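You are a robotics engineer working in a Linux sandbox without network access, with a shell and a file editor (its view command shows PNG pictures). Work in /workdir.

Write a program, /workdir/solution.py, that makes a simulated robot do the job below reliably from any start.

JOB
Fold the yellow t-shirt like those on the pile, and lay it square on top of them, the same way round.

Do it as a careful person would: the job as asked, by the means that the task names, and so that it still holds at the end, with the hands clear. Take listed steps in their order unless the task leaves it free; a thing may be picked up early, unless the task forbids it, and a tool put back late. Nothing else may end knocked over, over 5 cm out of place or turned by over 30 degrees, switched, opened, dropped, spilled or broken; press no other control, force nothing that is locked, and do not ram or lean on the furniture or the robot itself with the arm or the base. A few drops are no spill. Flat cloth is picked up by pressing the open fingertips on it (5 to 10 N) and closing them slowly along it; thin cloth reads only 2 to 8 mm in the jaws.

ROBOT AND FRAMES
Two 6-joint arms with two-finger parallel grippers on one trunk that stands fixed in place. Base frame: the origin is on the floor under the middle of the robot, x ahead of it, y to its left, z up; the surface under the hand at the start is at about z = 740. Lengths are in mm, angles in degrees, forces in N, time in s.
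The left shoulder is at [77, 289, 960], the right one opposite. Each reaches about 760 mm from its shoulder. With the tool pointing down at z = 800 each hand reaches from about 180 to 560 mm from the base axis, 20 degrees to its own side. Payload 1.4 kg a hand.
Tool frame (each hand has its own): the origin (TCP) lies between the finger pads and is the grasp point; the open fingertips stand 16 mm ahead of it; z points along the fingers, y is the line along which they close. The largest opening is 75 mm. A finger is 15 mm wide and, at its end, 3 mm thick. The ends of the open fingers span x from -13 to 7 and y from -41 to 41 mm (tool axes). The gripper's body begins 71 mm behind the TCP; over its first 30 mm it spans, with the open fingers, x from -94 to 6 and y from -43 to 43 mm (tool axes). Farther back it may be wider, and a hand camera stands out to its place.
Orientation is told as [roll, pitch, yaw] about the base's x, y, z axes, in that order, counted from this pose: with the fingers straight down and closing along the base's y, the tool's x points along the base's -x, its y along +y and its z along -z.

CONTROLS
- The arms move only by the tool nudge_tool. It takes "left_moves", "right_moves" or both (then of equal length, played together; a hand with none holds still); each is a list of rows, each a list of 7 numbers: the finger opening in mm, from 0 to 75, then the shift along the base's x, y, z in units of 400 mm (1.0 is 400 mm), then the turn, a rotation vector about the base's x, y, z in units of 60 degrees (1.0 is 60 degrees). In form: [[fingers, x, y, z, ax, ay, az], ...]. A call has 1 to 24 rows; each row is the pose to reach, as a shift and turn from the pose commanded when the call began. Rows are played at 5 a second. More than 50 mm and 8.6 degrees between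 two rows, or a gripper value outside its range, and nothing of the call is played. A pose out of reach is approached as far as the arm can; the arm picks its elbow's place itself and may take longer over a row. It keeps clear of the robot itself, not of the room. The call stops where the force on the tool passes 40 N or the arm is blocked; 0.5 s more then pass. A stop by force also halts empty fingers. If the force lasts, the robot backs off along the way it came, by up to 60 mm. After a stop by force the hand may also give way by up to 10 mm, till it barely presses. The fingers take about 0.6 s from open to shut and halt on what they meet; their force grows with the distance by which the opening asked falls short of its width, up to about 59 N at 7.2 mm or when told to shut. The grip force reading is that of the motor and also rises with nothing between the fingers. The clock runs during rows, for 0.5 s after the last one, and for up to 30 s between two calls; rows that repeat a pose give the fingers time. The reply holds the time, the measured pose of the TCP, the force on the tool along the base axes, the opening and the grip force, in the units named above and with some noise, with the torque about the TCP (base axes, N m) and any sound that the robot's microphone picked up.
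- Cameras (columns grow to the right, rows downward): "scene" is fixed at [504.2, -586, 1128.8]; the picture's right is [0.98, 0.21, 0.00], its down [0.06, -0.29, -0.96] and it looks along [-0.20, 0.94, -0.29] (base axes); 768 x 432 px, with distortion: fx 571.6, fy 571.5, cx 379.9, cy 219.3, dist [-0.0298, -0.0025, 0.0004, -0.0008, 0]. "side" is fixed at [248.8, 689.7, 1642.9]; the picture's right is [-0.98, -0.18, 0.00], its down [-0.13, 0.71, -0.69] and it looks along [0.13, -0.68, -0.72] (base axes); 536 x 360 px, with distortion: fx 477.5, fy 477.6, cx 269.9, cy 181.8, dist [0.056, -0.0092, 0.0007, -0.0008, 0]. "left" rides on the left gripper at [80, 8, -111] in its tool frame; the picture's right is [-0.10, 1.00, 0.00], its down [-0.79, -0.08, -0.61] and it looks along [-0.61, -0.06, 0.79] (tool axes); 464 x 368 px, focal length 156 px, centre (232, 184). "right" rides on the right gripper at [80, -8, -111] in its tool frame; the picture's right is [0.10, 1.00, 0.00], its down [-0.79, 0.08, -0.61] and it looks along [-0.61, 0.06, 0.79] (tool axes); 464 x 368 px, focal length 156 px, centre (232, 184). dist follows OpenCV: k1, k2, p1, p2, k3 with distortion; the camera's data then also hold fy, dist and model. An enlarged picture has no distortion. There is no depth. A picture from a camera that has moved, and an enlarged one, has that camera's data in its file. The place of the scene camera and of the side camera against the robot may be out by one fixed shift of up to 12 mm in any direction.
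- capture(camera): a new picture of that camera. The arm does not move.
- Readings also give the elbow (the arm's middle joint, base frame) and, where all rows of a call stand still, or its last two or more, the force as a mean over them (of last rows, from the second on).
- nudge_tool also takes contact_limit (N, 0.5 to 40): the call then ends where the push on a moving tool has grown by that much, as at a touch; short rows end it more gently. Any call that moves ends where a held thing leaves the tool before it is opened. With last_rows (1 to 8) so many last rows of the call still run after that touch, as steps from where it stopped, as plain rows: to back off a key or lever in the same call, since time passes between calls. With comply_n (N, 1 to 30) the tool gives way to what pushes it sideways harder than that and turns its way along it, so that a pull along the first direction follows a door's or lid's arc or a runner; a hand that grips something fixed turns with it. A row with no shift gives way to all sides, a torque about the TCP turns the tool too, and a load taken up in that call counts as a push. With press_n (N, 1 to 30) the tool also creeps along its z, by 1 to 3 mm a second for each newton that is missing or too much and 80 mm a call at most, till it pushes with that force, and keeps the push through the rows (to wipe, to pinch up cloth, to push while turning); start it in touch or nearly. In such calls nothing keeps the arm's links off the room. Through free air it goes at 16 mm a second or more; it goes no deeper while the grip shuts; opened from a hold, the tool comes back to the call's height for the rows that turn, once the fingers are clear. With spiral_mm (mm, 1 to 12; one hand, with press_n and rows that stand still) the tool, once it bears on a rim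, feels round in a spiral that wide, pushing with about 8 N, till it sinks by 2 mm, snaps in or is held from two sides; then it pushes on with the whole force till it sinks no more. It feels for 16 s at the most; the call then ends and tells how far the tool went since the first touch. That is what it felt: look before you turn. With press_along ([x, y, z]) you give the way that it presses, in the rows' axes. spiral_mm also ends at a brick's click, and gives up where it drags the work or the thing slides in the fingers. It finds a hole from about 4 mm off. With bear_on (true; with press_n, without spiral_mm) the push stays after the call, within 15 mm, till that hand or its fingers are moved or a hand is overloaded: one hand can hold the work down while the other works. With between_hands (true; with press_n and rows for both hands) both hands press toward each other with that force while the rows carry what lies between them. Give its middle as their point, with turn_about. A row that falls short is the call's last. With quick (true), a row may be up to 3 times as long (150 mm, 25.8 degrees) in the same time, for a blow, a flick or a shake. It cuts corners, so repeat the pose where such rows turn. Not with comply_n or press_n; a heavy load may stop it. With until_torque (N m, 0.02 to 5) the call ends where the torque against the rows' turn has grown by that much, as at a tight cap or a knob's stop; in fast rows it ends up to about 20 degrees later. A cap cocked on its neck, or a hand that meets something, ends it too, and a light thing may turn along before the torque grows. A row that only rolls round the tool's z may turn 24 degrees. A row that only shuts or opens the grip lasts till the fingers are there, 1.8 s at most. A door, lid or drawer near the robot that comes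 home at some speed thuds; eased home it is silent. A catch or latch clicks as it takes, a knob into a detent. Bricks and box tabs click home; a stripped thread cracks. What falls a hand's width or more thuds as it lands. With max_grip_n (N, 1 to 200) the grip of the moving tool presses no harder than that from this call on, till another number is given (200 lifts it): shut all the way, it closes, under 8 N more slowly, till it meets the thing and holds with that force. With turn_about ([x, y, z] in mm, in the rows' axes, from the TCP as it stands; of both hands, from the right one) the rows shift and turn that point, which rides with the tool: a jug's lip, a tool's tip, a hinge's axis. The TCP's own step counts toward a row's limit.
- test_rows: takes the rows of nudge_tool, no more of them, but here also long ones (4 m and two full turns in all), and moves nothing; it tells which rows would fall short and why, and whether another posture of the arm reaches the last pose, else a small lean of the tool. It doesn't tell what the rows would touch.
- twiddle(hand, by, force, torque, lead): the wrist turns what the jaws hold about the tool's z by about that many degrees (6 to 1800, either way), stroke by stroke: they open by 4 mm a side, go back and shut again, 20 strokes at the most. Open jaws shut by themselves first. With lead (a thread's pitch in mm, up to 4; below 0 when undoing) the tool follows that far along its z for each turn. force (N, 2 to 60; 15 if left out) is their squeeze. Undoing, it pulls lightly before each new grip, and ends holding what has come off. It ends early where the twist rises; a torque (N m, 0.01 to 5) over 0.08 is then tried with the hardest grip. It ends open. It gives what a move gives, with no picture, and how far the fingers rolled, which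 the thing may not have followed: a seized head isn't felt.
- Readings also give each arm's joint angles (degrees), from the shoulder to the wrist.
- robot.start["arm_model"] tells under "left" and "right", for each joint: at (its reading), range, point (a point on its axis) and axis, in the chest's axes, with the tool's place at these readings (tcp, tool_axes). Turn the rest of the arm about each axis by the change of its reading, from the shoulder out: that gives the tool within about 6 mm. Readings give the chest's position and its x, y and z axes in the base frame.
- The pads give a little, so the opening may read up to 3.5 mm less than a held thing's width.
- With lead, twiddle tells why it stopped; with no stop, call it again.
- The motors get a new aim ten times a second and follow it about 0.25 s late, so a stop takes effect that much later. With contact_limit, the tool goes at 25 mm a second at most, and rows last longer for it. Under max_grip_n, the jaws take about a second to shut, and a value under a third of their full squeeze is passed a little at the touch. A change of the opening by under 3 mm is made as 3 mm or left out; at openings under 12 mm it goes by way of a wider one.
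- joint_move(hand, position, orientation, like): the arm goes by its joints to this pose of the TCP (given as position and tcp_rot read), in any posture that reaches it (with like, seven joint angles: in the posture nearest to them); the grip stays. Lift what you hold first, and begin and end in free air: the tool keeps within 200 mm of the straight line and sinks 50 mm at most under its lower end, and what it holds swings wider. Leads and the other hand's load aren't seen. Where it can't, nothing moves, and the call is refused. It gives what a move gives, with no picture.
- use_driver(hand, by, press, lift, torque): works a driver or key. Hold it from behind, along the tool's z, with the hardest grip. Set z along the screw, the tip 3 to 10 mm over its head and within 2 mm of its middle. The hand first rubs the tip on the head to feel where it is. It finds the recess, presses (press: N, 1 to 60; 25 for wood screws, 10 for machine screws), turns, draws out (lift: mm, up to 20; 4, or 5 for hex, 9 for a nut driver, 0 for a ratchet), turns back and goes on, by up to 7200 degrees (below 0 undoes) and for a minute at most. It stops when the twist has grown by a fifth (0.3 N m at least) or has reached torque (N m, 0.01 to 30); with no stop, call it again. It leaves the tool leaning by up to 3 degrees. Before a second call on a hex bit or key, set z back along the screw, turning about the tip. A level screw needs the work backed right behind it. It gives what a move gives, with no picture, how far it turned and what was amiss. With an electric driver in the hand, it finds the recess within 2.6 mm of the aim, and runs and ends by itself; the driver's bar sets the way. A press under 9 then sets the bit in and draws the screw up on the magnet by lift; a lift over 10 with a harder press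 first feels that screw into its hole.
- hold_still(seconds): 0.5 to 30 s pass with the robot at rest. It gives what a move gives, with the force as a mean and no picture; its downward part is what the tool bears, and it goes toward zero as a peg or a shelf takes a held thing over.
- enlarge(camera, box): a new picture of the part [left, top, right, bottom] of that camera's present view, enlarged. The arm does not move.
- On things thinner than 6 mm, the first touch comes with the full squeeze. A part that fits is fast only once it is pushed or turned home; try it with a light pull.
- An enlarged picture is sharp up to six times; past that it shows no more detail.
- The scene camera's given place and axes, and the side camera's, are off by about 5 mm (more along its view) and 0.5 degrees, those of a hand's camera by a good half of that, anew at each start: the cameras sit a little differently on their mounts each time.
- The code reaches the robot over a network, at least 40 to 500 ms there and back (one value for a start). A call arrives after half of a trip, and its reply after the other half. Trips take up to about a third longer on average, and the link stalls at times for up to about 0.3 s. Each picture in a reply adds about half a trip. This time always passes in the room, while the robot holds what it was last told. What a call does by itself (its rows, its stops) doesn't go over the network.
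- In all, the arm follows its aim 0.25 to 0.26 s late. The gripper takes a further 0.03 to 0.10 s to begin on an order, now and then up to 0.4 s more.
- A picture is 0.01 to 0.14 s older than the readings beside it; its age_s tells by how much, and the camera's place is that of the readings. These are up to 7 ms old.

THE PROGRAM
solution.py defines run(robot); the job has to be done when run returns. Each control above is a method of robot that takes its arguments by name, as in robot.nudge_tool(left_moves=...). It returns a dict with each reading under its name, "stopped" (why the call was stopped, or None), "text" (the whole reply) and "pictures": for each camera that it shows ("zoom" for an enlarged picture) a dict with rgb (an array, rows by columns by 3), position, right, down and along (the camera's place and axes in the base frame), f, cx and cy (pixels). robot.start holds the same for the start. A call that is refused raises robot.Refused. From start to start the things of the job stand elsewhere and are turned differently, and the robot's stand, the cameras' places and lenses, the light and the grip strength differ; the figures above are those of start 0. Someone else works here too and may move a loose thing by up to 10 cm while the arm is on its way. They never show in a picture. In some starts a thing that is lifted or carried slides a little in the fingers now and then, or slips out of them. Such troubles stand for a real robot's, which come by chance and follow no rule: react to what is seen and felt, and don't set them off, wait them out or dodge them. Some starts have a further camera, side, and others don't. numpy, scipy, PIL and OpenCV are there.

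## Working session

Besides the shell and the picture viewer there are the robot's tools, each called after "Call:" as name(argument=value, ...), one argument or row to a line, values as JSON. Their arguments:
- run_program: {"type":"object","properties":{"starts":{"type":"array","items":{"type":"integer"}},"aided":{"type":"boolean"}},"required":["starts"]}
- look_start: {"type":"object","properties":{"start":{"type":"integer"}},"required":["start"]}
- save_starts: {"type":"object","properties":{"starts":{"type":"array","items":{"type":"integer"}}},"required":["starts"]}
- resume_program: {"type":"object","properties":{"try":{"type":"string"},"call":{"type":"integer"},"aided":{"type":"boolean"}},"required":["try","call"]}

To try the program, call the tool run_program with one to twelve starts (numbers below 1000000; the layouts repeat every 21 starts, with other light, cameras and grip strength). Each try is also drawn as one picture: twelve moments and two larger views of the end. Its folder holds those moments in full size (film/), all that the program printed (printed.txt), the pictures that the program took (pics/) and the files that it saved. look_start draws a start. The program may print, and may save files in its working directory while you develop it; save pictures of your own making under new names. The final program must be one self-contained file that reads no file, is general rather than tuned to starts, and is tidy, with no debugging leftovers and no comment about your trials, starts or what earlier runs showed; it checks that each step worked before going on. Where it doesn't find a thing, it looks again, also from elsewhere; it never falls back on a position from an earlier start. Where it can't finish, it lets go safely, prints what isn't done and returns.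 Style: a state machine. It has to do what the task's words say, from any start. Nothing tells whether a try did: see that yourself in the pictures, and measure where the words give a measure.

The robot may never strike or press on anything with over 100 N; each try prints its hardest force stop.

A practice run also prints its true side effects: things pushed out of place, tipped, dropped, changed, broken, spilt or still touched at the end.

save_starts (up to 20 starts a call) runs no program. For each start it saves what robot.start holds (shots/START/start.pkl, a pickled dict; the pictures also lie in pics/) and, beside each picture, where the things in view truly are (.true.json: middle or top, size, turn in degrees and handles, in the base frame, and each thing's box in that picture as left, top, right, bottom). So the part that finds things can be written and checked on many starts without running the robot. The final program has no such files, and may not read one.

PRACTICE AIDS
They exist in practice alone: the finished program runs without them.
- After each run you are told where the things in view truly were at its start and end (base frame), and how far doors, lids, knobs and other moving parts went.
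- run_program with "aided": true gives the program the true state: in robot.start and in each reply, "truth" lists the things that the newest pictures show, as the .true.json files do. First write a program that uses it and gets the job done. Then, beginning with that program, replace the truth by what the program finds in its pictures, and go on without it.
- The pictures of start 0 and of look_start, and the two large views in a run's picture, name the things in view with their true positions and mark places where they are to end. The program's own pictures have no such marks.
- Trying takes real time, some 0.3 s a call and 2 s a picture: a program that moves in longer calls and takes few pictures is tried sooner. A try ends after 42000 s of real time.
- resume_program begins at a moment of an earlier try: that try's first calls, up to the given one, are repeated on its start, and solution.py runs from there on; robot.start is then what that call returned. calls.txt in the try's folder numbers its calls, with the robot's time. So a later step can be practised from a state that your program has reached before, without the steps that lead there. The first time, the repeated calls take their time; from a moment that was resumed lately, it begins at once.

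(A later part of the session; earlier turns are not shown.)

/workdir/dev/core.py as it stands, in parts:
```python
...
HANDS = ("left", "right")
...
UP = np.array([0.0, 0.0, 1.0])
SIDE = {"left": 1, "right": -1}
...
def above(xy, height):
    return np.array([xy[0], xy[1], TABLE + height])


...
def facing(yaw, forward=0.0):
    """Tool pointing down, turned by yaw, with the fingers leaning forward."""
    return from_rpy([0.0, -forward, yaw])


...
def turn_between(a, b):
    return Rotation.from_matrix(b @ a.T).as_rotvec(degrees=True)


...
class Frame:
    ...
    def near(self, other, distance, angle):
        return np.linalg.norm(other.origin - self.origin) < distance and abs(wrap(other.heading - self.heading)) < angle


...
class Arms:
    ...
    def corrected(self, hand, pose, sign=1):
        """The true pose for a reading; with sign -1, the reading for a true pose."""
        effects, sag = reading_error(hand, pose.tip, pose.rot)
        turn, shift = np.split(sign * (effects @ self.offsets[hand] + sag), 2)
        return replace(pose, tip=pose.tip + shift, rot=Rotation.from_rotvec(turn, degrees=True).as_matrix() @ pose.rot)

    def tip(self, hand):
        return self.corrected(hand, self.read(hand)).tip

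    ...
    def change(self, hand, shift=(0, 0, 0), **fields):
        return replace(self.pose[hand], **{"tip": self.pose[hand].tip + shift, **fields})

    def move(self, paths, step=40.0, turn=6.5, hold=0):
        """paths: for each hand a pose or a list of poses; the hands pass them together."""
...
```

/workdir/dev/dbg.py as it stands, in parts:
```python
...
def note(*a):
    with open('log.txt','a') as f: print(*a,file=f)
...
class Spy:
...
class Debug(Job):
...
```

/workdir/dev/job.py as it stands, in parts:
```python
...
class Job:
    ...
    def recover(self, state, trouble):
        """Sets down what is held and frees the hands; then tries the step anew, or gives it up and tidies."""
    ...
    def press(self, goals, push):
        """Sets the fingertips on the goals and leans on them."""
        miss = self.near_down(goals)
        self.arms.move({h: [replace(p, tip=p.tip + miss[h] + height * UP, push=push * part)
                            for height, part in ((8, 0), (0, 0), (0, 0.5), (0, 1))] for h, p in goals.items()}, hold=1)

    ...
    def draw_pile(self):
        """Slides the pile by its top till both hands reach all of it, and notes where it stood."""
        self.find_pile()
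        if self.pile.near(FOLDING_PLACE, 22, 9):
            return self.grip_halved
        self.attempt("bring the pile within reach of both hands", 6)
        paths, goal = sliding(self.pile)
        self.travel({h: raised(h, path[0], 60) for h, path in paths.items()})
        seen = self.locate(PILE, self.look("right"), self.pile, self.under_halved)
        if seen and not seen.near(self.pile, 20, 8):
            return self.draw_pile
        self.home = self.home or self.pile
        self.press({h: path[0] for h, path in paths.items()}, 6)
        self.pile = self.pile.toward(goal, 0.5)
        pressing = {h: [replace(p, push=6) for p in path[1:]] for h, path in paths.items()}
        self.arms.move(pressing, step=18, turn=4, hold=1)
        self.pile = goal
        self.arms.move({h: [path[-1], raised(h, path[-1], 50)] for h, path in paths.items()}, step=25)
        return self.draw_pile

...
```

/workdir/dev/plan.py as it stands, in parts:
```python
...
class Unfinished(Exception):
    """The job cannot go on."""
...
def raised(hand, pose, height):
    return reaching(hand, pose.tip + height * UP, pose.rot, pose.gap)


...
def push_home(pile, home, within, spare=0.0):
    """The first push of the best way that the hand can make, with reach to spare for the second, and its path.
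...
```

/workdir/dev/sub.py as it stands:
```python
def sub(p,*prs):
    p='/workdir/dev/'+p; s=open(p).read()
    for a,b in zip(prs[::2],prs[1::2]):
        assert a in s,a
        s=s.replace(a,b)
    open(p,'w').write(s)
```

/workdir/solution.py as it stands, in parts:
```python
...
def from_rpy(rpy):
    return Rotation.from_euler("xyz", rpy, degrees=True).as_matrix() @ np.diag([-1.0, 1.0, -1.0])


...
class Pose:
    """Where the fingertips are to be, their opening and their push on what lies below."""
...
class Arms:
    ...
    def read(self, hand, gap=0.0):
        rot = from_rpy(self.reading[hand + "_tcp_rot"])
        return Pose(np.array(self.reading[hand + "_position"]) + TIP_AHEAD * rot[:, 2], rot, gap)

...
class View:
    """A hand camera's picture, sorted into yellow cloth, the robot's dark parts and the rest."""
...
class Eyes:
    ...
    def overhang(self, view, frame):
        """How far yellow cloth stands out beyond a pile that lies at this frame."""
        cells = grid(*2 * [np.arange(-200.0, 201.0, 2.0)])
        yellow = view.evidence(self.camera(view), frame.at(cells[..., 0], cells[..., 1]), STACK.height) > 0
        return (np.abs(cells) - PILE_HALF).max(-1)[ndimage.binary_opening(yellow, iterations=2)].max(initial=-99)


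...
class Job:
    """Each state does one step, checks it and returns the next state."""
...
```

```bash
cd /workdir && cat dev/plan.py
```

```text
# ------------------------------------------------------------ hand postures

class Unfinished(Exception):
    """The job cannot go on."""


def usable(hand, pose):
    """Whether the hand can take this pose well clear of its joint limits and of the trunk."""
    return joint_room(hand, pose.tip, pose.rot) >= 5 and crossbar_gap(body_balls(hand, pose.tip, pose.rot)) > 33


def crowding(poses):
    """How much too near the hands are to a joint limit, to the trunk or to each other; 0 if they are clear."""
    balls = [body_balls(h, p.tip, p.rot) for h, p in poses.items()]
    margins = [joint_room(h, p.tip, p.rot) + 5 for h, p in poses.items()] + [crossbar_gap(b) - 20 for b in balls]
    return -np.minimum(margins + [arms_gap(*balls) - 22], 0).sum()


def reaching(hand, tip, rot, gap, push=0.0):
    return Pose(tip, in_reach(hand, tip, rot), gap, push)


def raised(hand, pose, height):
    return reaching(hand, pose.tip + height * UP, pose.rot, pose.gap)


def level(hand, tip, yaw, gap, forward=0.0):
    """The reachable pose nearest to this yaw and lean that has both fingertips equally low."""
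    options = [(turn, more) for turn in range(-48, 49, 4) for more in range(0, 45, 4)]
    for turn, more in sorted(options, key=lambda o: 2 * o[0] ** 2 + o[1] ** 2):
        if joint_room(hand, tip, facing(yaw + turn, forward + more)) >= 4:
            return Pose(tip, facing(yaw + turn, forward + more), gap)
    raise Unfinished("the cloth is out of reach")


def overlooking(hand, xy, swing=0.0):
    """A pose from which the hand's camera looks down on a place."""
    yaw = heading_of(xy - SHOULDER[hand][:2]) + swing
    return reaching(hand, above(xy - 25 * axes(yaw)[0], 260), facing(yaw), 75.0)


# ------------------------------------------------------- pushing the pile

PUSH_SIDES = 0.0, 90.0, 180.0, 270.0, 315.0  # directions from the pile's heading
PUSH_HEIGHT = 11.0
PUSH_LEAN = 4.0  # trailing fingertips may brush the table without wedging
PILE_CORNERS = PILE_HALF * np.array([[1, 1], [1, -1], [-1, -1], [-1, 1]])


@dataclass(frozen=True)
class Push:
    """A push square to one side of the pile, or astride a corner, which takes it along an arc."""
    start: Frame
    direction: float
    chord: float
    turn: float

    def frame(self, t):
        way = axes(self.start.heading + self.direction + self.turn * t / 2)[0]
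        part = t * np.sinc(self.turn * t / 360) / np.sinc(self.turn / 360)
        return Frame(self.start.origin + way * self.chord * part, self.start.heading + self.turn * t)

    def pose(self, t, back=0.0):
        """The straight edges of the right hand's fingers against both shirts of the pile; None if out of reach."""
        side = Frame(self.frame(t).origin, self.frame(t).heading + self.direction)
        corners = side.local(self.frame(t).at(*PILE_CORNERS.T))
        ahead, left = corners[corners[:, 0].argmin()]
        if self.direction % 90:
            place = side.at(ahead + 30 - back, left)
        else:
            place = side.at(ahead - 7 - back, np.clip(-100 * self.turn / self.chord, -35, 35))
        poses = (Pose(above(place, PUSH_HEIGHT + back / 6), facing(side.heading + 180, lean), 75.0)
                 for lean in (PUSH_LEAN, 7) + (11, 15) * (back > 0))
        return next((pose for pose in poses if usable("right", pose)), None)

    def path(self, bounds, steps):
        """Poses from before the touch to after it; None if out of reach, or if the pile would leave its bounds."""
        if np.any([self.frame(t).at(*PILE_CORNERS.T) < bounds for t in (0.35, 0.7, 1)]):
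            return None
        stations = [(0, 56 if self.direction % 90 else 40)] + [(t, 0) for t in np.linspace(0, 1, steps + 1)] + [(1, 22)]
        poses = list(takewhile(bool, (self.pose(t, back) for t, back in stations)))
        return poses if len(poses) == len(stations) else None


def shortest(direction, turn):
    """The shortest push that turns the pile so far without the fingers slipping."""
    return np.maximum(20, np.abs(np.radians(turn)) * np.where(direction % 90 > 0, 160, 115))


def how_far(distance, turn):
    """A distance and a turn as one figure, in which a centimetre counts as much as five degrees."""
    return np.hypot(distance / 10, turn / 5)


def push_pairs(start, goal, within):
    """Ways that end so near the goal after one or two pushes, the best first."""
    side1, side2, turn1, chord1, short = (g.ravel() for g in np.meshgrid(
        PUSH_SIDES, PUSH_SIDES, np.arange(-80, 81, 8.0), np.r_[0.0, 20:330:10], [0, -6, 6, -11, 11, -20, 20]))
    single = (side1 == 0) & (turn1 == 0) & (chord1 == 0)
    turn2 = wrap(goal.heading - start.heading) - turn1 - short
    rest = goal.origin - start.origin - (axes(start.heading + side1 + turn1 / 2)[0] * chord1).T
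    way2 = axes(start.heading + turn1 + side2 + turn2 / 2)[0].T
    chord2 = np.maximum((rest * way2).sum(1), shortest(side2, turn2))
    miss = how_far(np.linalg.norm(rest - way2 * chord2[:, None], axis=1), short)
    cost = miss + 1.5 * ~single + (chord1 + chord2) / 200
    possible = (miss < within) & (single | (chord1 >= shortest(side1, turn1))) & (np.abs(turn2) <= 80)
    for i in np.flatnonzero(possible)[np.argsort(cost[possible])]:
        first = Push(start, side1[i], chord1[i], turn1[i])
        last = Push(first.frame(1), side2[i], chord2[i], turn2[i])
        yield [last] if single[i] else [first, last]


def bounds_for(pile, home):
    """The least x and y for the pile's corners, which keep it clear of the trunk and on the table."""
    return np.array([min(185, home.at(*PILE_CORNERS.T)[:, 0].min() - 15),
                     min(-470, home.origin[1] - 175, pile.at(*PILE_CORNERS.T)[:, 1].min())])


def push_home(pile, home, within, spare=0.0):
    """The first push of the best way that the hand can make, with reach to spare for the second, and its path.

    The way ends a little short of the pile's home, because too far is hard to mend.
    """
    bounds, possible = bounds_for(pile, home), {}
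    for first, *others in islice(push_pairs(pile, home.toward(FOLDING_PLACE, 0.04), within), 6000):
        key = first.direction, first.chord, first.turn
        if key not in possible:
            possible[key] = first.path(bounds, 2)
        others += [replace(push, start=Frame(push.start.origin + [spare, 0], push.start.heading)) for push in others]
        if possible[key] and all(push.path(bounds, 2) for push in others) and (path := first.path(bounds, 8)):
            return first, path
    return None


def push_round(pile, home):
    """A push after which two more take the pile home, or else the one that brings it nearest, and its path."""
    def remaining(push):
        end = push.frame(1)
        return how_far(np.linalg.norm(home.origin - end.origin), wrap(home.heading - end.heading))

    pushes = [Push(pile, side, chord, turn) for side in PUSH_SIDES for chord in (45, 70, 90, 140, 200)
              for turn in range(-64, 65, 8) if chord >= shortest(side, turn)]
    paths = ((push, push.path(bounds_for(pile, home), 8)) for push in sorted(pushes, key=remaining))
    options = list(islice(((push, path) for push, path in paths if path), 30))
    leading_home = ((push, path) for push, path in options if push_home(push.frame(1), home, 1.8))
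    return next(chain(leading_home, options), None)


# ------------------------------------------------------------------ folding

HALVING_PLACE = Frame(np.array([428.0, 243.0]), -52.0)   # where the fold line is laid, collar ahead
FOLDING_PLACE = Frame(np.array([443.0, -189.0]), -70.0)  # where both hands reach all of the pile
PILE_TOP = 42.0
HALVING_GRIP = 145.0
INWARD = {"left": 0.0, "right": 16.0}
GRIP_MIDDLE, GRIP_SPREAD, SIDE_GRIP = -24.0, 68.0, -88.0
APART = {"left": 36.0, "right": 15.0}
MOST_ROLL = 52.0
TWIST = 3.5  # makes up for the collar end, which spreads to the right when it is let go
# The hands' way over the pile as (ahead, left, height, lean): down to the left spreads the shirt's left side on it,
# down to the right folds the front over that.
LAY_DOWN = (11, -35, 346, 25), (11, -88, 335, 25), (11, 5, 248, 23), (7, 98, 162, 22)
FOLD_OVER = (6, 71, 151, 18), (5, 8, 99, 15), (4, -45, 44, 15), (3, -81, 12, 15)
LIFT_OFF = (5, -40, 90, 15), (8, -5, 200, 20), (11, -15, 300, 25)
# Places on the pile as (ahead, left); with each crease goes the yaw that sets the fingers astride it.
CREASES = ((0, -25), 140), ((35, -48), 140), ((-33, -42), 140), ((15, 45), 90)
PATS = (-5, 5), (20, -25), (60, -52), (-10, -62), (-63, -50), (-67, 52), (0, 55), (67, 52), (25, -10)
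UNDER_WRIST = 13.0  # the lean at which dragging fingertips cannot wedge


def middle_grips(shirt):
    """Where the open shirt is pinched: on its fold line, near either side."""
    return {h: level(h, above(shirt.at(0, SIDE[h] * HALVING_GRIP), 2), shirt.heading + 90, 40.0, INWARD[h] * 1.4)
            for h in HANDS}


def side_grips(halved):
    """Where the halved shirt is pinched: at either end of the line that becomes its right edge."""
    tips = {h: above(halved.at(GRIP_MIDDLE - SIDE[h] * GRIP_SPREAD, SIDE_GRIP), 4) for h in HANDS}
    return {h: level(h, tips[h], halved.heading + yaw, 56.0, APART[h]) for h, yaw in zip(HANDS, (0, 180))}


def astride(line, spread, height, lean, inward=1.0):
    """Both hands on the fold line of the open shirt, closed, leaning toward its collar."""
    return {h: reaching(h, above(line.at(0, SIDE[h] * spread), height),
                        leaned(facing(line.heading + 90, INWARD[h] * inward), axes(line.heading)[0], lean), 0.0)
            for h in HANDS}


def face_to_face(line, spread, height, lean):
    """Both hands along a line, the left one behind; it rolls about the line for reach, which leaves the cloth flat."""
    def pose(hand, angle):
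        rot = leaned(facing(line.heading + 90 - SIDE[hand] * 90, APART[hand]), axes(line.heading)[1], angle)
        return above(line.at(-SIDE[hand] * spread, 0), height), rot

    rolls = (angle for angle in np.arange(lean, MOST_ROLL, 3) if joint_room("left", *pose("left", angle)) > 5)
    return {h: reaching(h, *pose(h, angle), 0.0) for h, angle in zip(HANDS, (next(rolls, MOST_ROLL), lean))}


def halving(shirt, spread):
    """Lifts the shirt by its middle, turns it and sets it down backward, so that the hem ends under the collar."""
    top = HALVING_PLACE.shifted(270)
    lift = [(shirt, height, 0) for height in (40, 130, 245)]
    swing = [(shirt.toward(top, t), 248, 15 * t) for t in (0.25, 0.5, 0.75, 1)]
    lay = [(HALVING_PLACE.shifted(ahead), height, lean, ahead / 230)
           for ahead, height, lean in ((230, 205, 22), (120, 110, 22), (30, 35, 14), (0, 12, 8))]
    return [[astride(line, spread, *posture) for line, *posture in leg] for leg in (lift, swing, lay)]


def hoisting(line, spread):
    """Lifts the halved shirt by its right side till it hangs free."""
    return [face_to_face(line.shifted(0, left), spread, height, lean)
            for left, height, lean in ((12, 40, 0), (37, 130, 5), (47, 230, 12), (52, 355, 25))]


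def bringing(line, pile, spread):
    """Takes the hanging shirt over the pile."""
    ahead, left, height, lean = LAY_DOWN[0]
    start, over = line.shifted(0, 52), pile.shifted(GRIP_MIDDLE + ahead, left)
    return [face_to_face(start.toward(over, t), spread, PILE_TOP + height, lean) for t in (0.15, 0.5, 0.8)]


def over_pile(pile, spread, stations):
    """Both hands at stations that are given in the pile's frame."""
    heading = pile.heading + TWIST
    return [face_to_face(Frame(pile.at(GRIP_MIDDLE + ahead, left), heading), spread, PILE_TOP + height, lean)
            for ahead, left, height, lean in stations]


def touching(pile, spot, yaw, gaps):
    """Fingertips that come straight down on the folded shirt, go through these openings there and rise again."""
    stations = [(height, push, gaps[0]) for height, push in ((65, 0), (25, 0), (8, 0), (7, 4), (7, 4))]
    stations += [(7, 3.5, gap) for gap in gaps[1:]] + [(25, 0, gaps[-1]), (65, 0, gaps[-1])]
    return [replace(level("right", above(pile.at(*spot), PILE_TOP + height), pile.heading + yaw, gap, 8), push=push)
            for height, push, gap in stations]


def smoothing(pile):
    """Opens the fingers astride the creases that folding leaves, then pats the shirt from its middle outward."""
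    stretches = [pose for spot, yaw in CREASES for pose in touching(pile, spot, yaw, (52, 59, 65, 72, 72, 72))]
    return stretches + [pose for spot in PATS for pose in touching(pile, spot, 90, (45, 45))]


def drawing(start, goal):
    """Open fingertips in the middle of the pile's top."""
    turn = wrap(goal.heading - start.heading)
    tips = {t: above(start.toward(goal, t).origin, PILE_TOP) for t in np.linspace(0, 1, 7)}
    return [{"right": level("right", tip, turn * (t - 0.5), 75.0, UNDER_WRIST)} for t, tip in tips.items()]


def turning(start, goal):
    """Closed fingertips far apart on the pile's top."""
    def pose(hand, t):
        line = Frame(start.toward(goal, t).origin, 90 + wrap(goal.heading - start.heading) * (t - 0.5))
        tip = above(line.at(SIDE[hand] * 76, 0), PILE_TOP)
        rot = facing(heading_of(tip - SHOULDER[hand]), UNDER_WRIST)
        return reaching(hand, tip, leaned(rot, line.origin - tip[:2], 12), 0.0)

    return [{h: pose(h, t) for h in HANDS} for t in np.linspace(0, 1, 7)]


def sliding(pile):
    """The hands' paths for the next move of the bare pile toward the folding place, and where it takes the pile."""
    distance = np.linalg.norm(pile.origin - FOLDING_PLACE.origin)
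    if distance < 50:
        return by_hand(turning(pile, FOLDING_PLACE)), FOLDING_PLACE
    most = np.degrees(distance / 200)
    goal = Frame(FOLDING_PLACE.origin, pile.heading + np.clip(wrap(FOLDING_PLACE.heading - pile.heading), -most, most))
    return by_hand(drawing(pile, goal)), goal


# ---------------------------------------------------------- ways in free air

def route(hand, start, goal, height):
    """Up to the height, across by the joints and down to the goal."""
    ends = [raised(hand, p, max(TABLE + height - p.tip[2], 0)) for p in (start, goal)]
    first, last = (joints_for(hand, p.tip, p.rot) for p in ends)
    return [Pose(*links(hand, first + (last - first) * t)[3:], start.gap + (goal.gap - start.gap) * t)
            for t in np.linspace(0, 1, 7)] + [goal]


def ways(poses, goals, height):
    """Ways for the hands to their goals, the plainest first: together or in turn, low or higher."""
    for lift in (0, 60, 120):
        routes = {h: route(h, poses[h], goal, height + lift) for h, goal in goals.items()}
        yield [routes]
        for order in permutations(routes):
            yield [{h: routes[h]} for h in order]


def best_way(poses, goals, height):
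    """The plainest way that is free, or else the least crowded one."""
    best = np.inf, None
    for way in ways(poses, goals, height):
        now, cost = dict(poses), 0.0
        for routes in way:
            for station in zip(*routes.values()):
                now.update(zip(routes, station))
                cost += crowding(now)
        if cost == 0:
            return way
        best = min(best, (cost, way), key=lambda option: option[0])
    return best[1]


def by_hand(stations):
    return {h: [station[h] for station in stations] for h in stations[0]}
```

```bash
cd /workdir && cat dev/e29.py; echo ------; cat dev/dbg.py; echo -----; cat dev/go.py; echo ----; cat dev/rp.py; echo ----; cat dev/truth_069.txt; ls runs | tail -30
```

```text
def run(robot):
    J=Debug(Spy(robot)); A=J.arms; np.set_printoptions(precision=1,suppress=True)
    P={h:Pose(above([330,SIDE[h]*(400 if h=='left' else 190)],90),facing(0),40.) for h in HANDS}
    def check(tag):
        A.move({h:raised(h,p,60) for h,p in P.items()},step=25); A.move(P,step=25,hold=1)
        note(tag,*[(h,A.tip(h)-P[h].tip,turn_between(P[h].rot,A.corrected(h,A.read(h)).rot)) for h in HANDS])
    def show(tag): note(tag,A.reading['time'],*[(h,'read-sent',A.read(h).tip-A.sent[h].tip,'F',A.reading[h+'_ft_force']) for h in HANDS],A.reading['stopped'])
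    def anchor(hands=HANDS):
        for h in hands:
            s=A.sent[h]; rpy=Rotation.from_matrix(s.rot@np.diag([-1.,1,-1])).as_euler('xyz',degrees=True)
            A.reading=A.robot.joint_move(hand=h,position=[float(x) for x in tcp(s)],orientation=[float(x) for x in rpy],like=list(A.reading[h+'_joint angles'])); show('anchored '+h); note(A.reading['text'].split('\n')[-1:])
    J.travel(P); check('fresh'); check('fresh'); show('before'); anchor(); check('anchored'); check('anchored')
    down={h:replace(p,tip=p.tip-90*UP) for h,p in P.items()}
    def ram():
        J.press(down,7); show('pressed')
        A.reading=A.robot.nudge_tool(left_moves=[[40,0,0,-k*0.04,0,0,0] for k in range(1,13)]); show('stopped')
        for h in HANDS: A.adopt(h,40.)
    ram(); check('after stop'); check('after stop'); anchor(); check('anchored'); check('anchored')
    J.press({'right':down['right']},7); show('pressed')
    A.reading=A.robot.nudge_tool(left_moves=[[40,k*0.05,0,k*0.04,0,0,0] for k in range(1,11)]+[[40,0.5+k*0.08,0,0.4,0,0,0] for k in range(1,4)]); show('far'); note(A.reading['text'].split('\n')[-2:])
    A.adopt('left',40.); check('after far'); check('after far')
------
import time,pickle,traceback
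np.set_printoptions(precision=0,suppress=True,linewidth=170)
T0=[time.time()]
def note(*a):
    with open('log.txt','a') as f: print(*a,file=f)
PILES=np.array([(457,-405),(476,-457),(332,-359),(376,-317),(360,-301),(550,-377),(316,-347),(428,-309),(451,-327),(427,-303),(432,-445),(538,-248),(451,-305),(383,-449),(449,-394),(482,-487),(342,-310),(463,-368),(407,-446),(473,-472),(442,-390)])
def layout(robot):
    ts=sorted([t for t in robot.start.get('truth',[]) if t['name'].startswith('folded')],key=lambda t:t['centre'][2])
    return int(np.argmin(np.linalg.norm(PILES-ts[0]['centre'][:2],axis=1))) if ts else 0
def fs(F): return 'None' if F is None else '(%.0f %.0f %.0f)'%(*F.origin,F.heading)
def rel(F,T): return '(%.0f %.0f %.0f)'%(*T.local(F.origin),wrap(F.heading-T.heading))
class Spy:
    def __init__(s,robot): s.r=robot; s.start=robot.start; s.Refused=robot.Refused; s.truth=robot.start.get('truth',[]); s.n=0; s.pics=0
    def __getattr__(s,k):
        def call(**kw):
            r=getattr(s.r,k)(**kw); s.n+=1
            if k=='capture' and 'truth' in r: s.truth=r['truth']
            if k=='nudge_tool' and (r['stopped'] or 'out of reach' in r['text']): note('STOP',s.n,[l[:400] for l in r['text'].split('\n') if not l.startswith(('left_','right_','chest','time','truth'))],*[(h,r[h+'_position'],r[h+'_ft_force'],r[h+'_joint angles']) for h in HANDS if h+'_moves' in kw],len(list(kw.values())[0]))
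            return r
        return call
class Debug(Job):
    def log(s,tag,hands=HANDS):
        A=s.arms; t=time.time(); L=A.reading
        note(f'- {tag} #{s.robot.n} t={L["time"]} w{t-T0[0]:.0f}',*[f"| {h[0]} {A.tip(h)} e{A.tip(h)-A.pose[h].tip} F{np.array(L.get(h+'_mean force',L[h+'_ft_force']))} g{A.opening(h)}" for h in hands]); T0[0]=t
    def slabs(s,F):
        ts=sorted([t for t in s.robot.truth if t['name'].startswith('folded')],key=lambda t:t['centre'][2])
        return [Frame(np.array(t['centre'][:2]),F.heading+wrap(2*((t['yaw']+180)%180-90-F.heading))/2) for t in ts]
    def cloth(s):
        ts=[t for t in s.robot.truth if t['name']=='yellow t-shirt']; return ts[-1] if ts else None
    def locate(s,pattern,views,guess=None,covered=None):
        fit,search=s.eyes.fit,s.eyes.search; got=[]
        s.eyes.fit=lambda *a:(got.append(fit(*a)),got[-1])[1]; s.eyes.search=lambda *a:(got.append(search(*a)),got[-1])[1]
        F=Job.locate(s,pattern,views,guess,covered); s.eyes.fit,s.eyes.search=fit,search
        out=[f'see {pattern.name} #{s.robot.n}',fs(F),' '.join('%.2f'%g[1] for g in got)]
        if F and guess: out+=['moved',rel(F,guess)]
        t=s.cloth()
        if F and pattern in (PILE,STACK): out+=['true',*[rel(T,F) for T in s.slabs(F)]]
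        if F and t and pattern in (FLAT,HALVED): out+=['corners',F.local(np.array(t['own_corners'])).ravel(),'neck',F.local(t['neck']),'top',t['top_z']]
        if pattern is FLAT: out+=[np.array2string(s.eyes.errors[:,3:6].ravel(),precision=1)]
        note(*out); return F
    def press(s,goals,push): Job.press(s,goals,push); s.log('pressed',goals)
    def let_go(s,hands,gap): s.log('opening',hands); Job.let_go(s,hands,gap)
    def pinch(s,goals,least): r=Job.pinch(s,goals,least); s.log('pinched',goals); return r
    def recover(s,state,trouble):
        note('TROUBLE',state.__name__,repr(trouble)[:160],[f'{f.name}:{f.lineno}' for f in traceback.extract_tb(trouble.__traceback__)]); return Job.recover(s,state,trouble)
    def go(s):
        try: s.run()
        except Exception as e: note('FAILED',repr(e),[f'{f.name}:{f.lineno}' for f in traceback.extract_tb(e.__traceback__)])
    def plan_view(s,view,F,name,z=60):
        cells=grid(np.arange(175,-175,-1.),np.arange(175,-175,-1.)); pos,turn=s.eyes.camera(view)
        loc=(np.dstack([F.at(cells[...,0],cells[...,1]),np.full(cells.shape[:2],TABLE+z)])-pos)@turn
        o=cv2.remap(view.rgb,(view.centre+view.focal*loc[...,:2]/loc[...,2:]).astype(np.float32),None,cv2.INTER_CUBIC)[:,:,::-1]
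        o=np.clip(o*1.2,0,255).astype(np.uint8).copy()
        for T in s.slabs(F)[-1:] or [F]: cv2.polylines(o,[(175-F.local(T.at(*PILE_CORNERS.T)))[:,::-1].round().astype(np.int32)],True,(255,120,0),1)
        cv2.imwrite(name+'.png',o)
    def view(s,hand,reply):
        v=Job.view(s,hand,reply); v.rgb=np.asarray(reply['pictures'][hand]['rgb'],np.uint8); return v
def _named(n):
    def f(s): note('==',n); return getattr(Job,n)(s)
    f.__name__=n; return f
for _n in ('survey','grip_shirt','halve','check_halved','draw_pile','grip_halved','fold_onto_pile','smooth','inspect','return_pile','park'): setattr(Debug,_n,_named(_n))
def _logged(f):
    def g(*a,**k):
        t=time.time(); r=f(*a,**k); p=r and r[0]
        if p and a[2:3]!=(1.8,): note('push',f.__name__,f'{p.direction:.0f}/{p.chord:.0f}/{p.turn:.0f}','%.1fs'%(time.time()-t))
        return r
    return g
push_home,push_round=_logged(push_home),_logged(push_round)
def keep(s,name):
    d={k:v for k,v in s.__dict__.items() if k not in ('robot','arms','eyes')}
    pickle.dump((s.robot.n,{k:(('F',v.origin,v.heading) if isinstance(v,Frame) else v) for k,v in d.items() if k!='trail'},s.eyes.errors,s.eyes.certainty,[{h:tuple(p.__dict__.values()) for h,p in q.items()} for q in (s.arms.pose,s.arms.sent)],s.arms.lead,s.robot.truth),open(name+'.pkl','wb')); note('KEEP',name,s.robot.n)
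def restore(s,f):
    s.robot.n,d,s.eyes.errors,s.eyes.certainty,ps,s.arms.lead,s.robot.truth=pickle.load(open(f,'rb'))
    s.__dict__.update({k:(Frame(*v[1:]) if isinstance(v,tuple) and v[0]=='F' else v) for k,v in d.items()})
    s.arms.pose,s.arms.sent=[{h:Pose(*p) for h,p in q.items()} for q in ps]; s.arms.offsets=dict(zip(HANDS,s.eyes.errors[:,:6]))
-----
def run(robot):
    J=begin(robot,'069_start94502',62)
    J.snap('a'); J.stretch(*RIGHT); J.snap('b'); J.pats(); J.snap('c')
    J.find_pile(); push,path=push_home(J.pile,J.home,2.6,spare=20) or push_home(J.pile,J.home,2.6); J.return_pile(); J.find_pile(); J.snap('d')
----
"""replay an unaided run's pictures through its own solution.py: rp.py RUN  (end truth pasted in dev/truth_RUN.txt)"""
import sys,glob,json,re,pickle,types,os,cv2,numpy as np
run=sys.argv[1]; only=sys.argv[2:]
TR={int(l.split()[0]):[float(x) for x in l.split()[1:]] for l in open(f'/workdir/dev/truth_{run}.txt') if l.strip()}
st=pickle.load(open('/workdir/shots/0/start.pkl','rb')); tiles=[]
for d in sorted(glob.glob(f'/workdir/runs/{run}_start*'),key=lambda s:int(s.split('start')[-1])):
    n=int(d.split('start')[-1])
    if only and str(n) not in only: continue
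    m=types.ModuleType('m'); sys.modules['m']=m; exec(open(d+'/solution.py').read(),m.__dict__)
    def cam(p): return np.array(p['position']),np.column_stack([p['right'],p['down'],p['along']])
    MOUNT={}
    for h in m.HANDS:
        R=m.from_rpy(st[h+'_tcp_rot']); c,A=cam(st['pictures'][h]); MOUNT[h]=R.T@(c-np.array(st[h+'_position'])),R.T@A
    def load(f):
        p=json.load(open(f[:-3]+'json')); p['rgb']=cv2.imread(f)[:,:,::-1]; return p
    Q={h:sorted(glob.glob(f'{d}/pics/*_{h}.png')) for h in m.HANDS}
    class R:
        Refused=KeyError; start=st
    log=[]
    class J(m.Job):
        def view(s,h,reply=None):
            p=load(Q[h].pop(0)); c,A=cam(p); u,_,v=np.linalg.svd(A@MOUNT[h][1].T); Rt=u@v
            V=m.View(h,p,m.Pose(c-Rt@MOUNT[h][0]+16*Rt[:,2],Rt,0)); V.rgb=p['rgb']; s.last=V; return V
        def look(s,*hs): return [s.view(h) for h in hs]
        def locate(s,pat,*a):
            F=m.Job.locate(s,pat,*a); log.append(f'{pat.name[:4]}'+('(%.0f %.0f %.0f)'%(*F.origin,F.heading) if F else '(None)')); return F
        def smooth(s):
            pickle.dump((s.pile.origin,s.pile.heading,s.eyes.errors,s.eyes.certainty),open(d+'/pre.pkl','wb')); return m.Job.smooth(s)
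        travel=press=let_go=carry=lambda *a,**k:None
        pinch=lambda *a:True; spread=lambda s:72.; near_down=lambda s,g:{h:np.zeros(3) for h in g}
    j=J(R); j.arms.move=lambda *a,**k:None
    try: j.run()
    except IndexError: log.append('OUT OF PICTURES')
    while Q['right']: j.view('right'); log.append('LEFT OVER')
    if only: print(n,*log,'home',j.home)
    cx,cy,cz,nx,ny,x1,y1,a1,x2,y2,a2=TR[n][:11]
    s0=json.load(open(glob.glob(f'/workdir/shots/{n%21}/pics/*.true.json')[0])) if 0 else None
    T,L=m.Frame(np.array([x1,y1]),a1+90),m.Frame(np.array([x2,y2]),a2+90); V=j.last
    S,_=j.eyes.fit([V],m.STACK,T); P,ag=j.eyes.fit([V],m.PRINT,S)
    cells=m.grid(np.arange(175,-175,-1.),np.arange(175,-175,-1.)); pos,turn=j.eyes.camera(V)
    loc=(np.dstack([T.at(cells[...,0],cells[...,1]),np.full(cells.shape[:2],800.)])-pos)@turn
    o=cv2.remap(np.ascontiguousarray(V.rgb),(V.centre+V.focal*loc[...,:2]/loc[...,2:]).astype(np.float32),None,cv2.INTER_CUBIC)[:,:,::-1]
    o=np.clip(o*1.2,0,255).astype(np.uint8).copy(); cv2.polylines(o,[(175-m.PILE_CORNERS)[:,::-1].round().astype(np.int32)],True,(255,120,0),1)
    cv2.putText(o,f'{n} L{n%21}',(4,14),0,0.5,(0,0,255)); tiles.append(o)
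    H=[(457,-405,23),(476,-457,19),(332,-359,22),(376,-317,16),(360,-301,31),(550,-377,-20),(316,-347,15),(428,-309,-30),(451,-327,-1),(427,-303,1),(432,-445,8),(538,-248,9),(451,-305,-28),(383,-449,-30),(449,-394,6),(482,-487,19),(342,-310,-32),(463,-368,-27),(407,-446,5),(473,-472,11),(442,-390,-7)][n%21]
    yel=V.evidence((pos,turn),T.at(cells[...,0],cells[...,1]),58)>0; yel=m.ndimage.binary_opening(yel,iterations=2); lab,k=m.ndimage.label(yel); yel=lab==np.bincount(lab[lab>0]).argmax()
    c=cells[yel]; size=np.ptp(c,axis=0)
    print(n,'L%d'%(n%21),'mid',T.local([cx,cy]).round(),'z',cz,'neck',T.local([nx,ny]).round(),'print turn %.0f fit %.2f'%(m.wrap(P.heading-T.heading),ag),'seen size',size,'over %.0f'%j.eyes.overhang(V,T),'| pile off %.0f mm %.0f deg'%(np.hypot(x2-H[0],y2-H[1]),L.heading-H[2]),'| pushes',j.attempts['push the pile back'],*[l for l in log if 'None' in l or l.isupper()],open(d+'/printed.txt').read().strip(),flush=True)
while len(tiles)%6: tiles.append(tiles[0]*0)
cv2.imwrite('/workdir/dev/t.png',np.vstack([np.hstack(tiles[i:i+6]) for i in range(0,len(tiles),6)]))
----
94500 435 -412 795 554 -371 447 -408 -73 446 -402 -75
94502 319 -359 793 423 -306 328 -354 -69 328 -351 -73
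94505 546 -358 792 660 -365 561 -364 -100 560 -366 -103
94506 316 -349 793 428 -342 313 -346 -87 314 -343 -90
94508 420 -324 792 540 -316 436 -325 -90 437 -327 -94
94509 425 -324 792 537 -346 426 -318 -102 426 -319 -104
94511 548 -227 793 656 -204 548 -231 -78 549 -224 -82
94512 451 -321 793 547 -352 445 -325 -100 432 -248 -136
94514 430 -392 794 536 -383 433 -390 -87 434 -386 -89
94516 331 -305 793 429 -362 340 -314 -126 339 -307 -129
94518 402 -439 792 518 -429 409 -441 -86 411 -436 -90
94519 477 -459 792 587 -439 474 -460 -83 474 -455 -84
063_start84005
063_start84006
063_start84007
063_start84009
063_start84012
063_start84013
063_start84016
063_start84019
064_start84006
065_start84012
066_start84006
067_start84006
068_start84012
069_start94500
069_start94502
069_start94505
069_start94506
069_start94508
069_start94509
069_start94511
069_start94512
069_start94514
069_start94516
069_start94518
069_start94519
070_start94512
071_start13
072_start13
072_start34
073_start94502
```

```bash
cd /workdir && cat > dev/rp4.py <<'EOF'
"""replay: overhang at each look while the pile goes home: rp4.py RUN..."""
import sys,glob,json,pickle,types,cv2,numpy as np
st=pickle.load(open('/workdir/shots/0/start.pkl','rb'))
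for run in sys.argv[1:]:
  for d in sorted(glob.glob(f'/workdir/runs/{run}_start*'),key=lambda s:int(s.split('start')[-1])):
    n=int(d.split('start')[-1])
    m=types.ModuleType('m'); sys.modules['m']=m; exec(open(d+'/solution.py').read(),m.__dict__)
    def cam(p): return np.array(p['position']),np.column_stack([p['right'],p['down'],p['along']])
    MOUNT={}
    for h in m.HANDS:
        R=m.from_rpy(st[h+'_tcp_rot']); c,A=cam(st['pictures'][h]); MOUNT[h]=R.T@(c-np.array(st[h+'_position'])),R.T@A
    def load(f):
        p=json.load(open(f[:-3]+'json')); p['rgb']=cv2.imread(f)[:,:,::-1]; return p
    Q={h:sorted(glob.glob(f'{d}/pics/*_{h}.png')) for h in m.HANDS}
    class R:
        Refused=KeyError; start=st
    log=[]
    class J(m.Job):
        def view(s,h,reply=None):
            p=load(Q[h].pop(0)); c,A=cam(p); u,_,v=np.linalg.svd(A@MOUNT[h][1].T); Rt=u@v
            V=m.View(h,p,m.Pose(c-Rt@MOUNT[h][0]+16*Rt[:,2],Rt,0)); V.rgb=p['rgb']; s.last=V; return V
        def look(s,*hs): return [s.view(h) for h in hs]
        def find_pile(s):
            v=m.Job.find_pile(s)
            if s.laid: log.append('%.0f'%s.eyes.overhang(v[0],s.pile))
            return v
        travel=press=let_go=carry=lambda *a,**k:None
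        pinch=lambda *a:True; spread=lambda s:72.; near_down=lambda s,g:{h:np.zeros(3) for h in g}
    j=J(R); j.arms.move=lambda *a,**k:None
    try: j.run()
    except IndexError: log.append('OUT OF PICTURES')
    print(run,n,*log,flush=True)
EOF
export OMP_NUM_THREADS=1 OPENBLAS_NUM_THREADS=1; nproc; (python3 dev/rp4.py 062 > /tmp/o62.txt & python3 dev/rp4.py 063 > /tmp/o63.txt & python3 dev/rp4.py 069 > /tmp/o69.txt & wait); cat /tmp/o62.txt /tmp/o63.txt /tmp/o69.txt
```

```text
1
062 73500 2 4 2 2
062 73501 -0 2 2 4 4
062 73502 20 18 6
062 73503 10 12 10 2
062 73508 12 12 6 4
062 73510 12 12 8 6 6
062 73511 2 -0 2 2 2
062 73514 2 2 4 2
062 73515 10 10 4 6 4
062 73517 4 4 2 -0
062 73518 8 6 6 6
062 73520 2 4 2 4
063 84004 10 8 12 8
063 84005 28 30 26 6 14
063 84006 16 14 16 2
063 84007 6 4 4
063 84009 6 8 8 2
063 84012 4 2 2 4
063 84013 2 2 6 8
063 84016 10 10 6 8
063 84019 12 6 10 10 2
069 94500 18 18 4 2
069 94502 14 14 8 10
069 94505 6 6 4 6 -0
069 94506 2 2 4 2
069 94508 14 16 8 10
069 94509 12 12 12 4
069 94511 10 10 4 2 8
069 94512 70 22 22 70 68
069 94514 4 4 2 2
069 94516 8 6 6 4
069 94518 4 4 2 2
069 94519 4 4 6 10 10
```

```bash
cd /workdir && cat > /tmp/ed.py <<'EOF'
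exec(open('/workdir/dev/sub.py').read())
sub('job.py','''        self.find_pile()
        pushes = min(self.attempts["push the pile back"], 4)
        if self.pile.near(self.home, 22 + 4 * pushes, 14 + 2 * pushes):
            return self.park
        found = push_home(self.pile, self.home, 2.6, spare=20) or push_home(self.pile, self.home, 2.6)
        if not found and self.pile.near(self.home, 38, 22):
            return self.park
''','''        views, found = self.find_pile(), None
        pushes = min(self.attempts["push the pile back"], 4)
        if not self.pile.near(self.home, 22 + 4 * pushes, 14 + 2 * pushes):
            found = push_home(self.pile, self.home, 2.6, spare=20) or push_home(self.pile, self.home, 2.6)
        if not found and self.pile.near(self.home, 38, 22):
            if self.laid and self.eyes.overhang(views[0], self.pile) > 45:
                raise Unfinished("the pile is not in one piece")
            return self.park
''')
sub('plan.py','PUSH_HEIGHT = 11.0','PUSH_HEIGHT = 10.0')
EOF
python3 /tmp/ed.py; cat dev/e27.py; echo ------; cat dev/e28.py; cat dev/mk.sh; cat dev/state.py
```

```text
class Try(Debug):
    def locate(s,*a): return Job.locate(s,*a)
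    def snap(s,name):
        p=s.pile; s.travel({'right':overlooking('right',p.origin)}); v=s.look('right'); t=s.cloth(); T=s.slabs(p)[-1]
        R,a=s.eyes.fit(v,PRINT,p); s.plan_view(v[0],p,name)
        note(name,'pile err',rel(p,T),'print',rel(R,T),'%.2f'%a,'own',T.local(np.array(t['own_corners'])).ravel(),'neck',T.local(t['neck']),'c',T.local(t['centre']),t['centre'][2],'top',t['top_z'],'open',t['lies_open'])
    def do(s,path): s.travel({'right':path[0]}); s.arms.move({'right':path},step=25,hold=1)
    def stretch(s,*spots,gaps=(52,59,65,72,72,72)): s.do([q for *spot,yaw in spots for q in touching(s.pile,spot,yaw,gaps)])
    def pats(s,spots=PATS): s.do([q for spot in spots for q in touching(s.pile,spot,90,(45,45))])
RIGHT=[(*c,y) for c,y in CREASES[:3]]
def begin(robot,name,call):
    J=Try(Spy(robot)); restore(J,f'/workdir/runs/{name}/st/{call}.pkl'); return J
------
class Try(Debug):
    def locate(s,*a): return Job.locate(s,*a)
    def where(s,tag,F):
        A=s.arms; s.robot.capture(camera='right'); T=s.slabs(F); r=A.corrected('right',A.read('right')).rot; u=A.pose['right'].rot[:2,0]; u=u/np.linalg.norm(u); t=A.tip('right')
        note(tag,'tip',t,'e',t-A.pose['right'].tip,'lean %.1f sway %.1f'%(np.degrees(np.arcsin(-r[:2,2]@u)),np.degrees(np.arcsin(r[2,1]))),'F',np.array(A.reading['right_ft_force']),*[fs(x) for x in T],rel(T[0],T[-1]))
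def begin(robot,name,call):
    J=Try(Spy(robot)); restore(J,f'/workdir/runs/{name}/st/{call}.pkl'); return J
def pieces(J,dz=0,step=14):
    A=J.arms; push,ps=push_home(J.pile,J.home,2.6,spare=20) or push_home(J.pile,J.home,2.6)
    ps=[replace(p,tip=p.tip+dz*UP) for p in ps]
    miss=J.near_down({'right':ps[0]})['right']; note('miss',miss)
    ps=[replace(p,tip=p.tip+miss*(k<2)) for k,p in enumerate(ps)]
    for a,b in ((0,2),(2,3),(3,4),(4,5),(5,6),(6,8)):
        A.move({'right':ps[a:b]},step=step,turn=6); J.where(f'{a}:{b}',J.pile)
    return ps
#!/bin/sh
cat "$@" > /workdir/solution.py; python3 -m py_compile /workdir/solution.py; date
"""replay a try with a perfect fake arm and store the job's state after each travel: state.py TRYDIR..."""
import sys,glob,json,pickle,types,cv2,os,numpy as np
st0=pickle.load(open('/workdir/shots/0/start.pkl','rb'))
for d in sys.argv[1:]:
    d='/workdir/runs/'+d
    m=types.ModuleType('m'); sys.modules['m']=m; exec(open(d+'/solution.py').read(),m.__dict__)
    def cam(p): return np.array(p['position']),np.column_stack([p['right'],p['down'],p['along']])
    MOUNT={}
    for h in m.HANDS:
        R=m.from_rpy(st0[h+'_tcp_rot']); c,A=cam(st0['pictures'][h]); MOUNT[h]=R.T@(c-np.array(st0[h+'_position'])),R.T@A
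    def load(f):
        p=json.load(open(f[:-3]+'json')); p['rgb']=cv2.imread(f)[:,:,::-1]; return p
    def pose_of(h,p):
        c,A=cam(p); u,_,v=np.linalg.svd(A@MOUNT[h][1].T); Rt=u@v; return m.Pose(c-Rt@MOUNT[h][0]+16*Rt[:,2],Rt,0)
    Q={h:sorted(glob.glob(f'{d}/pics/*_{h}.png')) for h in m.HANDS}
    calls=[l.split()[3] for l in open(d+'/calls.txt')]; caps=[i+1 for i,c in enumerate(calls) if c=='capture']
    def put(r,h,P):
        r[h+'_position']=m.tcp(P); r[h+'_tcp_rot']=m.Rotation.from_matrix(P.rot@np.diag([-1.,1,-1])).as_euler('xyz',degrees=True)
    class R:
        Refused=KeyError; start=dict(st0); n=0
    for h in m.HANDS: put(R.start,h,pose_of(h,load(Q[h][0])))
    class A(m.Arms):
        def play(s,rows):
            R.n+=1; s.sent.update(rows[-1]); s.reading=dict(s.reading)
            for h in rows[0]: put(s.reading,h,s.corrected(h,s.pose[h],-1)); s.reading[h+'_finger_gap']=max(s.pose[h].gap,5)
    out=[]
    class J(m.Job):
        def view(s,h,reply=None):
            p=load(Q[h].pop(0)); return m.View(h,p,pose_of(h,p))
        def look(s,*hs):
            for h in hs: R.n=caps.pop(0)
            return [s.view(h) for h in hs]
        def pinch(s,goals,least):
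            r=m.Job.pinch(s,goals,least)
            nxt=[c for c in caps if c>R.n]
            return r and not (s.halved and len(Q['left'])>0)
        def travel(s,*a):
            m.Job.travel(s,*a); who=sys._getframe(1).f_code.co_name
            dd={k:v for k,v in s.__dict__.items() if k not in ('robot','arms','eyes','trail')}
            os.makedirs(d+'/st',exist_ok=True)
            pickle.dump((R.n,{k:(('F',v.origin,v.heading) if isinstance(v,m.Frame) else v) for k,v in dd.items()},s.eyes.errors,s.eyes.certainty,[{h:tuple(p.__dict__.values()) for h,p in q.items()} for q in (s.arms.pose,s.arms.sent)],s.arms.lead,[]),open(f'{d}/st/{R.n}.pkl','wb')); out.append(f'{who}:{R.n}')
    j=J(R); j.arms=A(R)
    try: j.run()
    except IndexError: out.append('OUT OF PICTURES')
    print(d,*out,'of',len(calls))
```

```bash
cd /workdir && cat > dev/e30.py <<'EOF'
def run(robot):
    J=Debug(Spy(robot)); A=J.arms; np.set_printoptions(precision=1,suppress=True)
    P={h:Pose(above([330,SIDE[h]*(400 if h=='left' else 190)],90),facing(0),40.) for h in HANDS}
    def check(tag):
        A.move({h:raised(h,p,60) for h,p in P.items()},step=25); A.move(P,step=25,hold=1)
        note(tag,A.reading['time'],*[(h,A.tip(h)-P[h].tip,turn_between(P[h].rot,A.corrected(h,A.read(h)).rot)) for h in HANDS])
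    J.travel(P); check('fresh')
    down={h:replace(p,tip=p.tip-90*UP) for h,p in P.items()}
    def ram():
        J.press(down,7)
        A.move({'left':A.change('left',-190*UP)},step=16)
    try: ram()
    except Halted as t:
        note('halted',t,A.adrift); J.recover(ram,t); note('recovered',A.adrift)
    check('after stop')
    J.travel(J.PARKED); note('travelled',A.adrift,A.reading['text'].split('\n')[-1:]); J.travel(P); check('anchored'); check('anchored')
EOF
dev/mk.sh dev/core.py dev/see.py dev/plan.py dev/job.py dev/dbg.py dev/e30.py
```

```text
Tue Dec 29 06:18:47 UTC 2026
```

Call:
run_program(
  starts=[13],
  aided=true,
)

```text
start 13: the program ran to its end; ended at 29 s after 18 calls; force stops 1, the hardest at 50 N; side effects: none; picture: runs/074_start13/film.png
truly, at the start (base frame, mm): yellow t-shirt middle [541.0, -59.0, 742.0], its own corners (two of the hem, then the upper outer ends) [[301.0, 95.0, 742.0], [319.0, -238.0, 742.0], [670.0, -304.0, 743.0], [642.0, 199.0, 743.0]], the middle of its top edge [744.0, -48.0, 742.0], 100% lying open; folded yellow t-shirt middle [385.0, -458.0, 771.0], turned -117.0 degrees; folded yellow t-shirt middle [383.0, -449.0, 750.0], turned -120.0 degrees
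truly, at the end (base frame, mm): yellow t-shirt middle [541.0, -59.0, 742.0], its own corners (two of the hem, then the upper outer ends) [[301.0, 95.0, 742.0], [319.0, -237.0, 742.0], [670.0, -304.0, 742.0], [642.0, 199.0, 742.0]], the middle of its top edge [744.0, -48.0, 742.0], 100% lying open; folded yellow t-shirt middle [383.0, -449.0, 750.0], turned -120.0 degrees; folded yellow t-shirt middle [385.0, -458.0, 771.0], turned -117.0 degrees
```

```bash
cd /workdir && dev/mk.sh dev/core.py dev/see.py dev/plan.py dev/job.py; cat runs/074_start13/log.txt; cat runs/074_start13/calls.txt | cut -c1-120
```

```text
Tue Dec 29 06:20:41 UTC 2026
fresh 6.8 ('left', array([-3.8,  3.6, -2.4]), array([ 0.7,  0.9, -0.1])) ('right', array([-2. , -1.6, -2.2]), array([-0.5,  0.2,  0.4]))
- pressed #5 t=10.1 w22 | l [330.9 398.2 741.1] e[-3.5  1.2 -1. ] F[ 0.2  2.1 10.5] g39.3 | r [ 327.5 -191.   741.9] e[-4.7 -2.9  0.5] F[ 0.3  0.7 10.9] g40.0
STOP 6 ["left joints allow a turn about the tool's z of: [100.0, -140.0]", 'stops so far: 1, the hardest at 50 N', 'stopped in row 5 (left hand): the force on the tool passed its limit at 50 N (the readings are from after the stop); the commanded pose is now the measured one'] ('left', [329.1, 398.5, 755.7], [4.9, -0.2, 4.2], [-17.1, 33.9, 0.0, 117.1, 31.5, 90.8, -17.0]) 12
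halted stopped in row 5 (left hand): the force on the tool passed its limit at 50 N (the readings are from after the stop); the commanded pose is now the measured one ['left', 'right']
TROUBLE ram Halted('stopped in row 5 (left hand): the force on the tool passed its limit at 50 N (the readings are from after the stop); the commanded pose is now the measu ['run:1209', 'ram:1208', 'move:284', 'play:308', 'check:316']
- opening #6 t=11.7 w15 | l [330.8 399.3 741. ] e[0. 0. 0.] F[ 4.9 -0.2  4.2] g39.3 | r [ 327.3 -190.5  742.7] e[0. 0. 0.] F[ 0.2 -1.4  3.8] g40.0
recovered ['left', 'right']
after stop 16.9 ('left', array([-6.6, -3. , -8.7]), array([-0.5,  0.1, -0.5])) ('right', array([-2.6, -0.9, -2.5]), array([-0. ,  0.5,  0.1]))
travelled [] ['stops so far: 1, the hardest at 50 N']
anchored 26.4 ('left', array([-2.4, -1.2, -2.3]), array([-0.6,  0.3, -0.3])) ('right', array([-4.3,  1.7, -2.1]), array([ 0.6,  0.8, -0.3]))
anchored 29.1 ('left', array([-3.6, -1.2, -2.7]), array([-0.6,  0.4, -0.3])) ('right', array([-4. ,  2.1, -3.4]), array([ 0.6,  0.7, -0.4]))
1 4.1 s nudge_tool
2 5.3 s nudge_tool
3 6.8 s nudge_tool
4 8.5 s nudge_tool
5 10.1 s nudge_tool
6 11.7 s nudge_tool
7 12.5 s nudge_tool
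8 14.0 s nudge_tool
9 15.4 s nudge_tool
10 16.9 s nudge_tool
11 19.6 s nudge_tool
12 20.4 s joint_move
13 21.2 s joint_move
14 23.8 s nudge_tool
15 25.0 s nudge_tool
16 26.4 s nudge_tool
17 27.7 s nudge_tool
18 29.1 s nudge_tool
```

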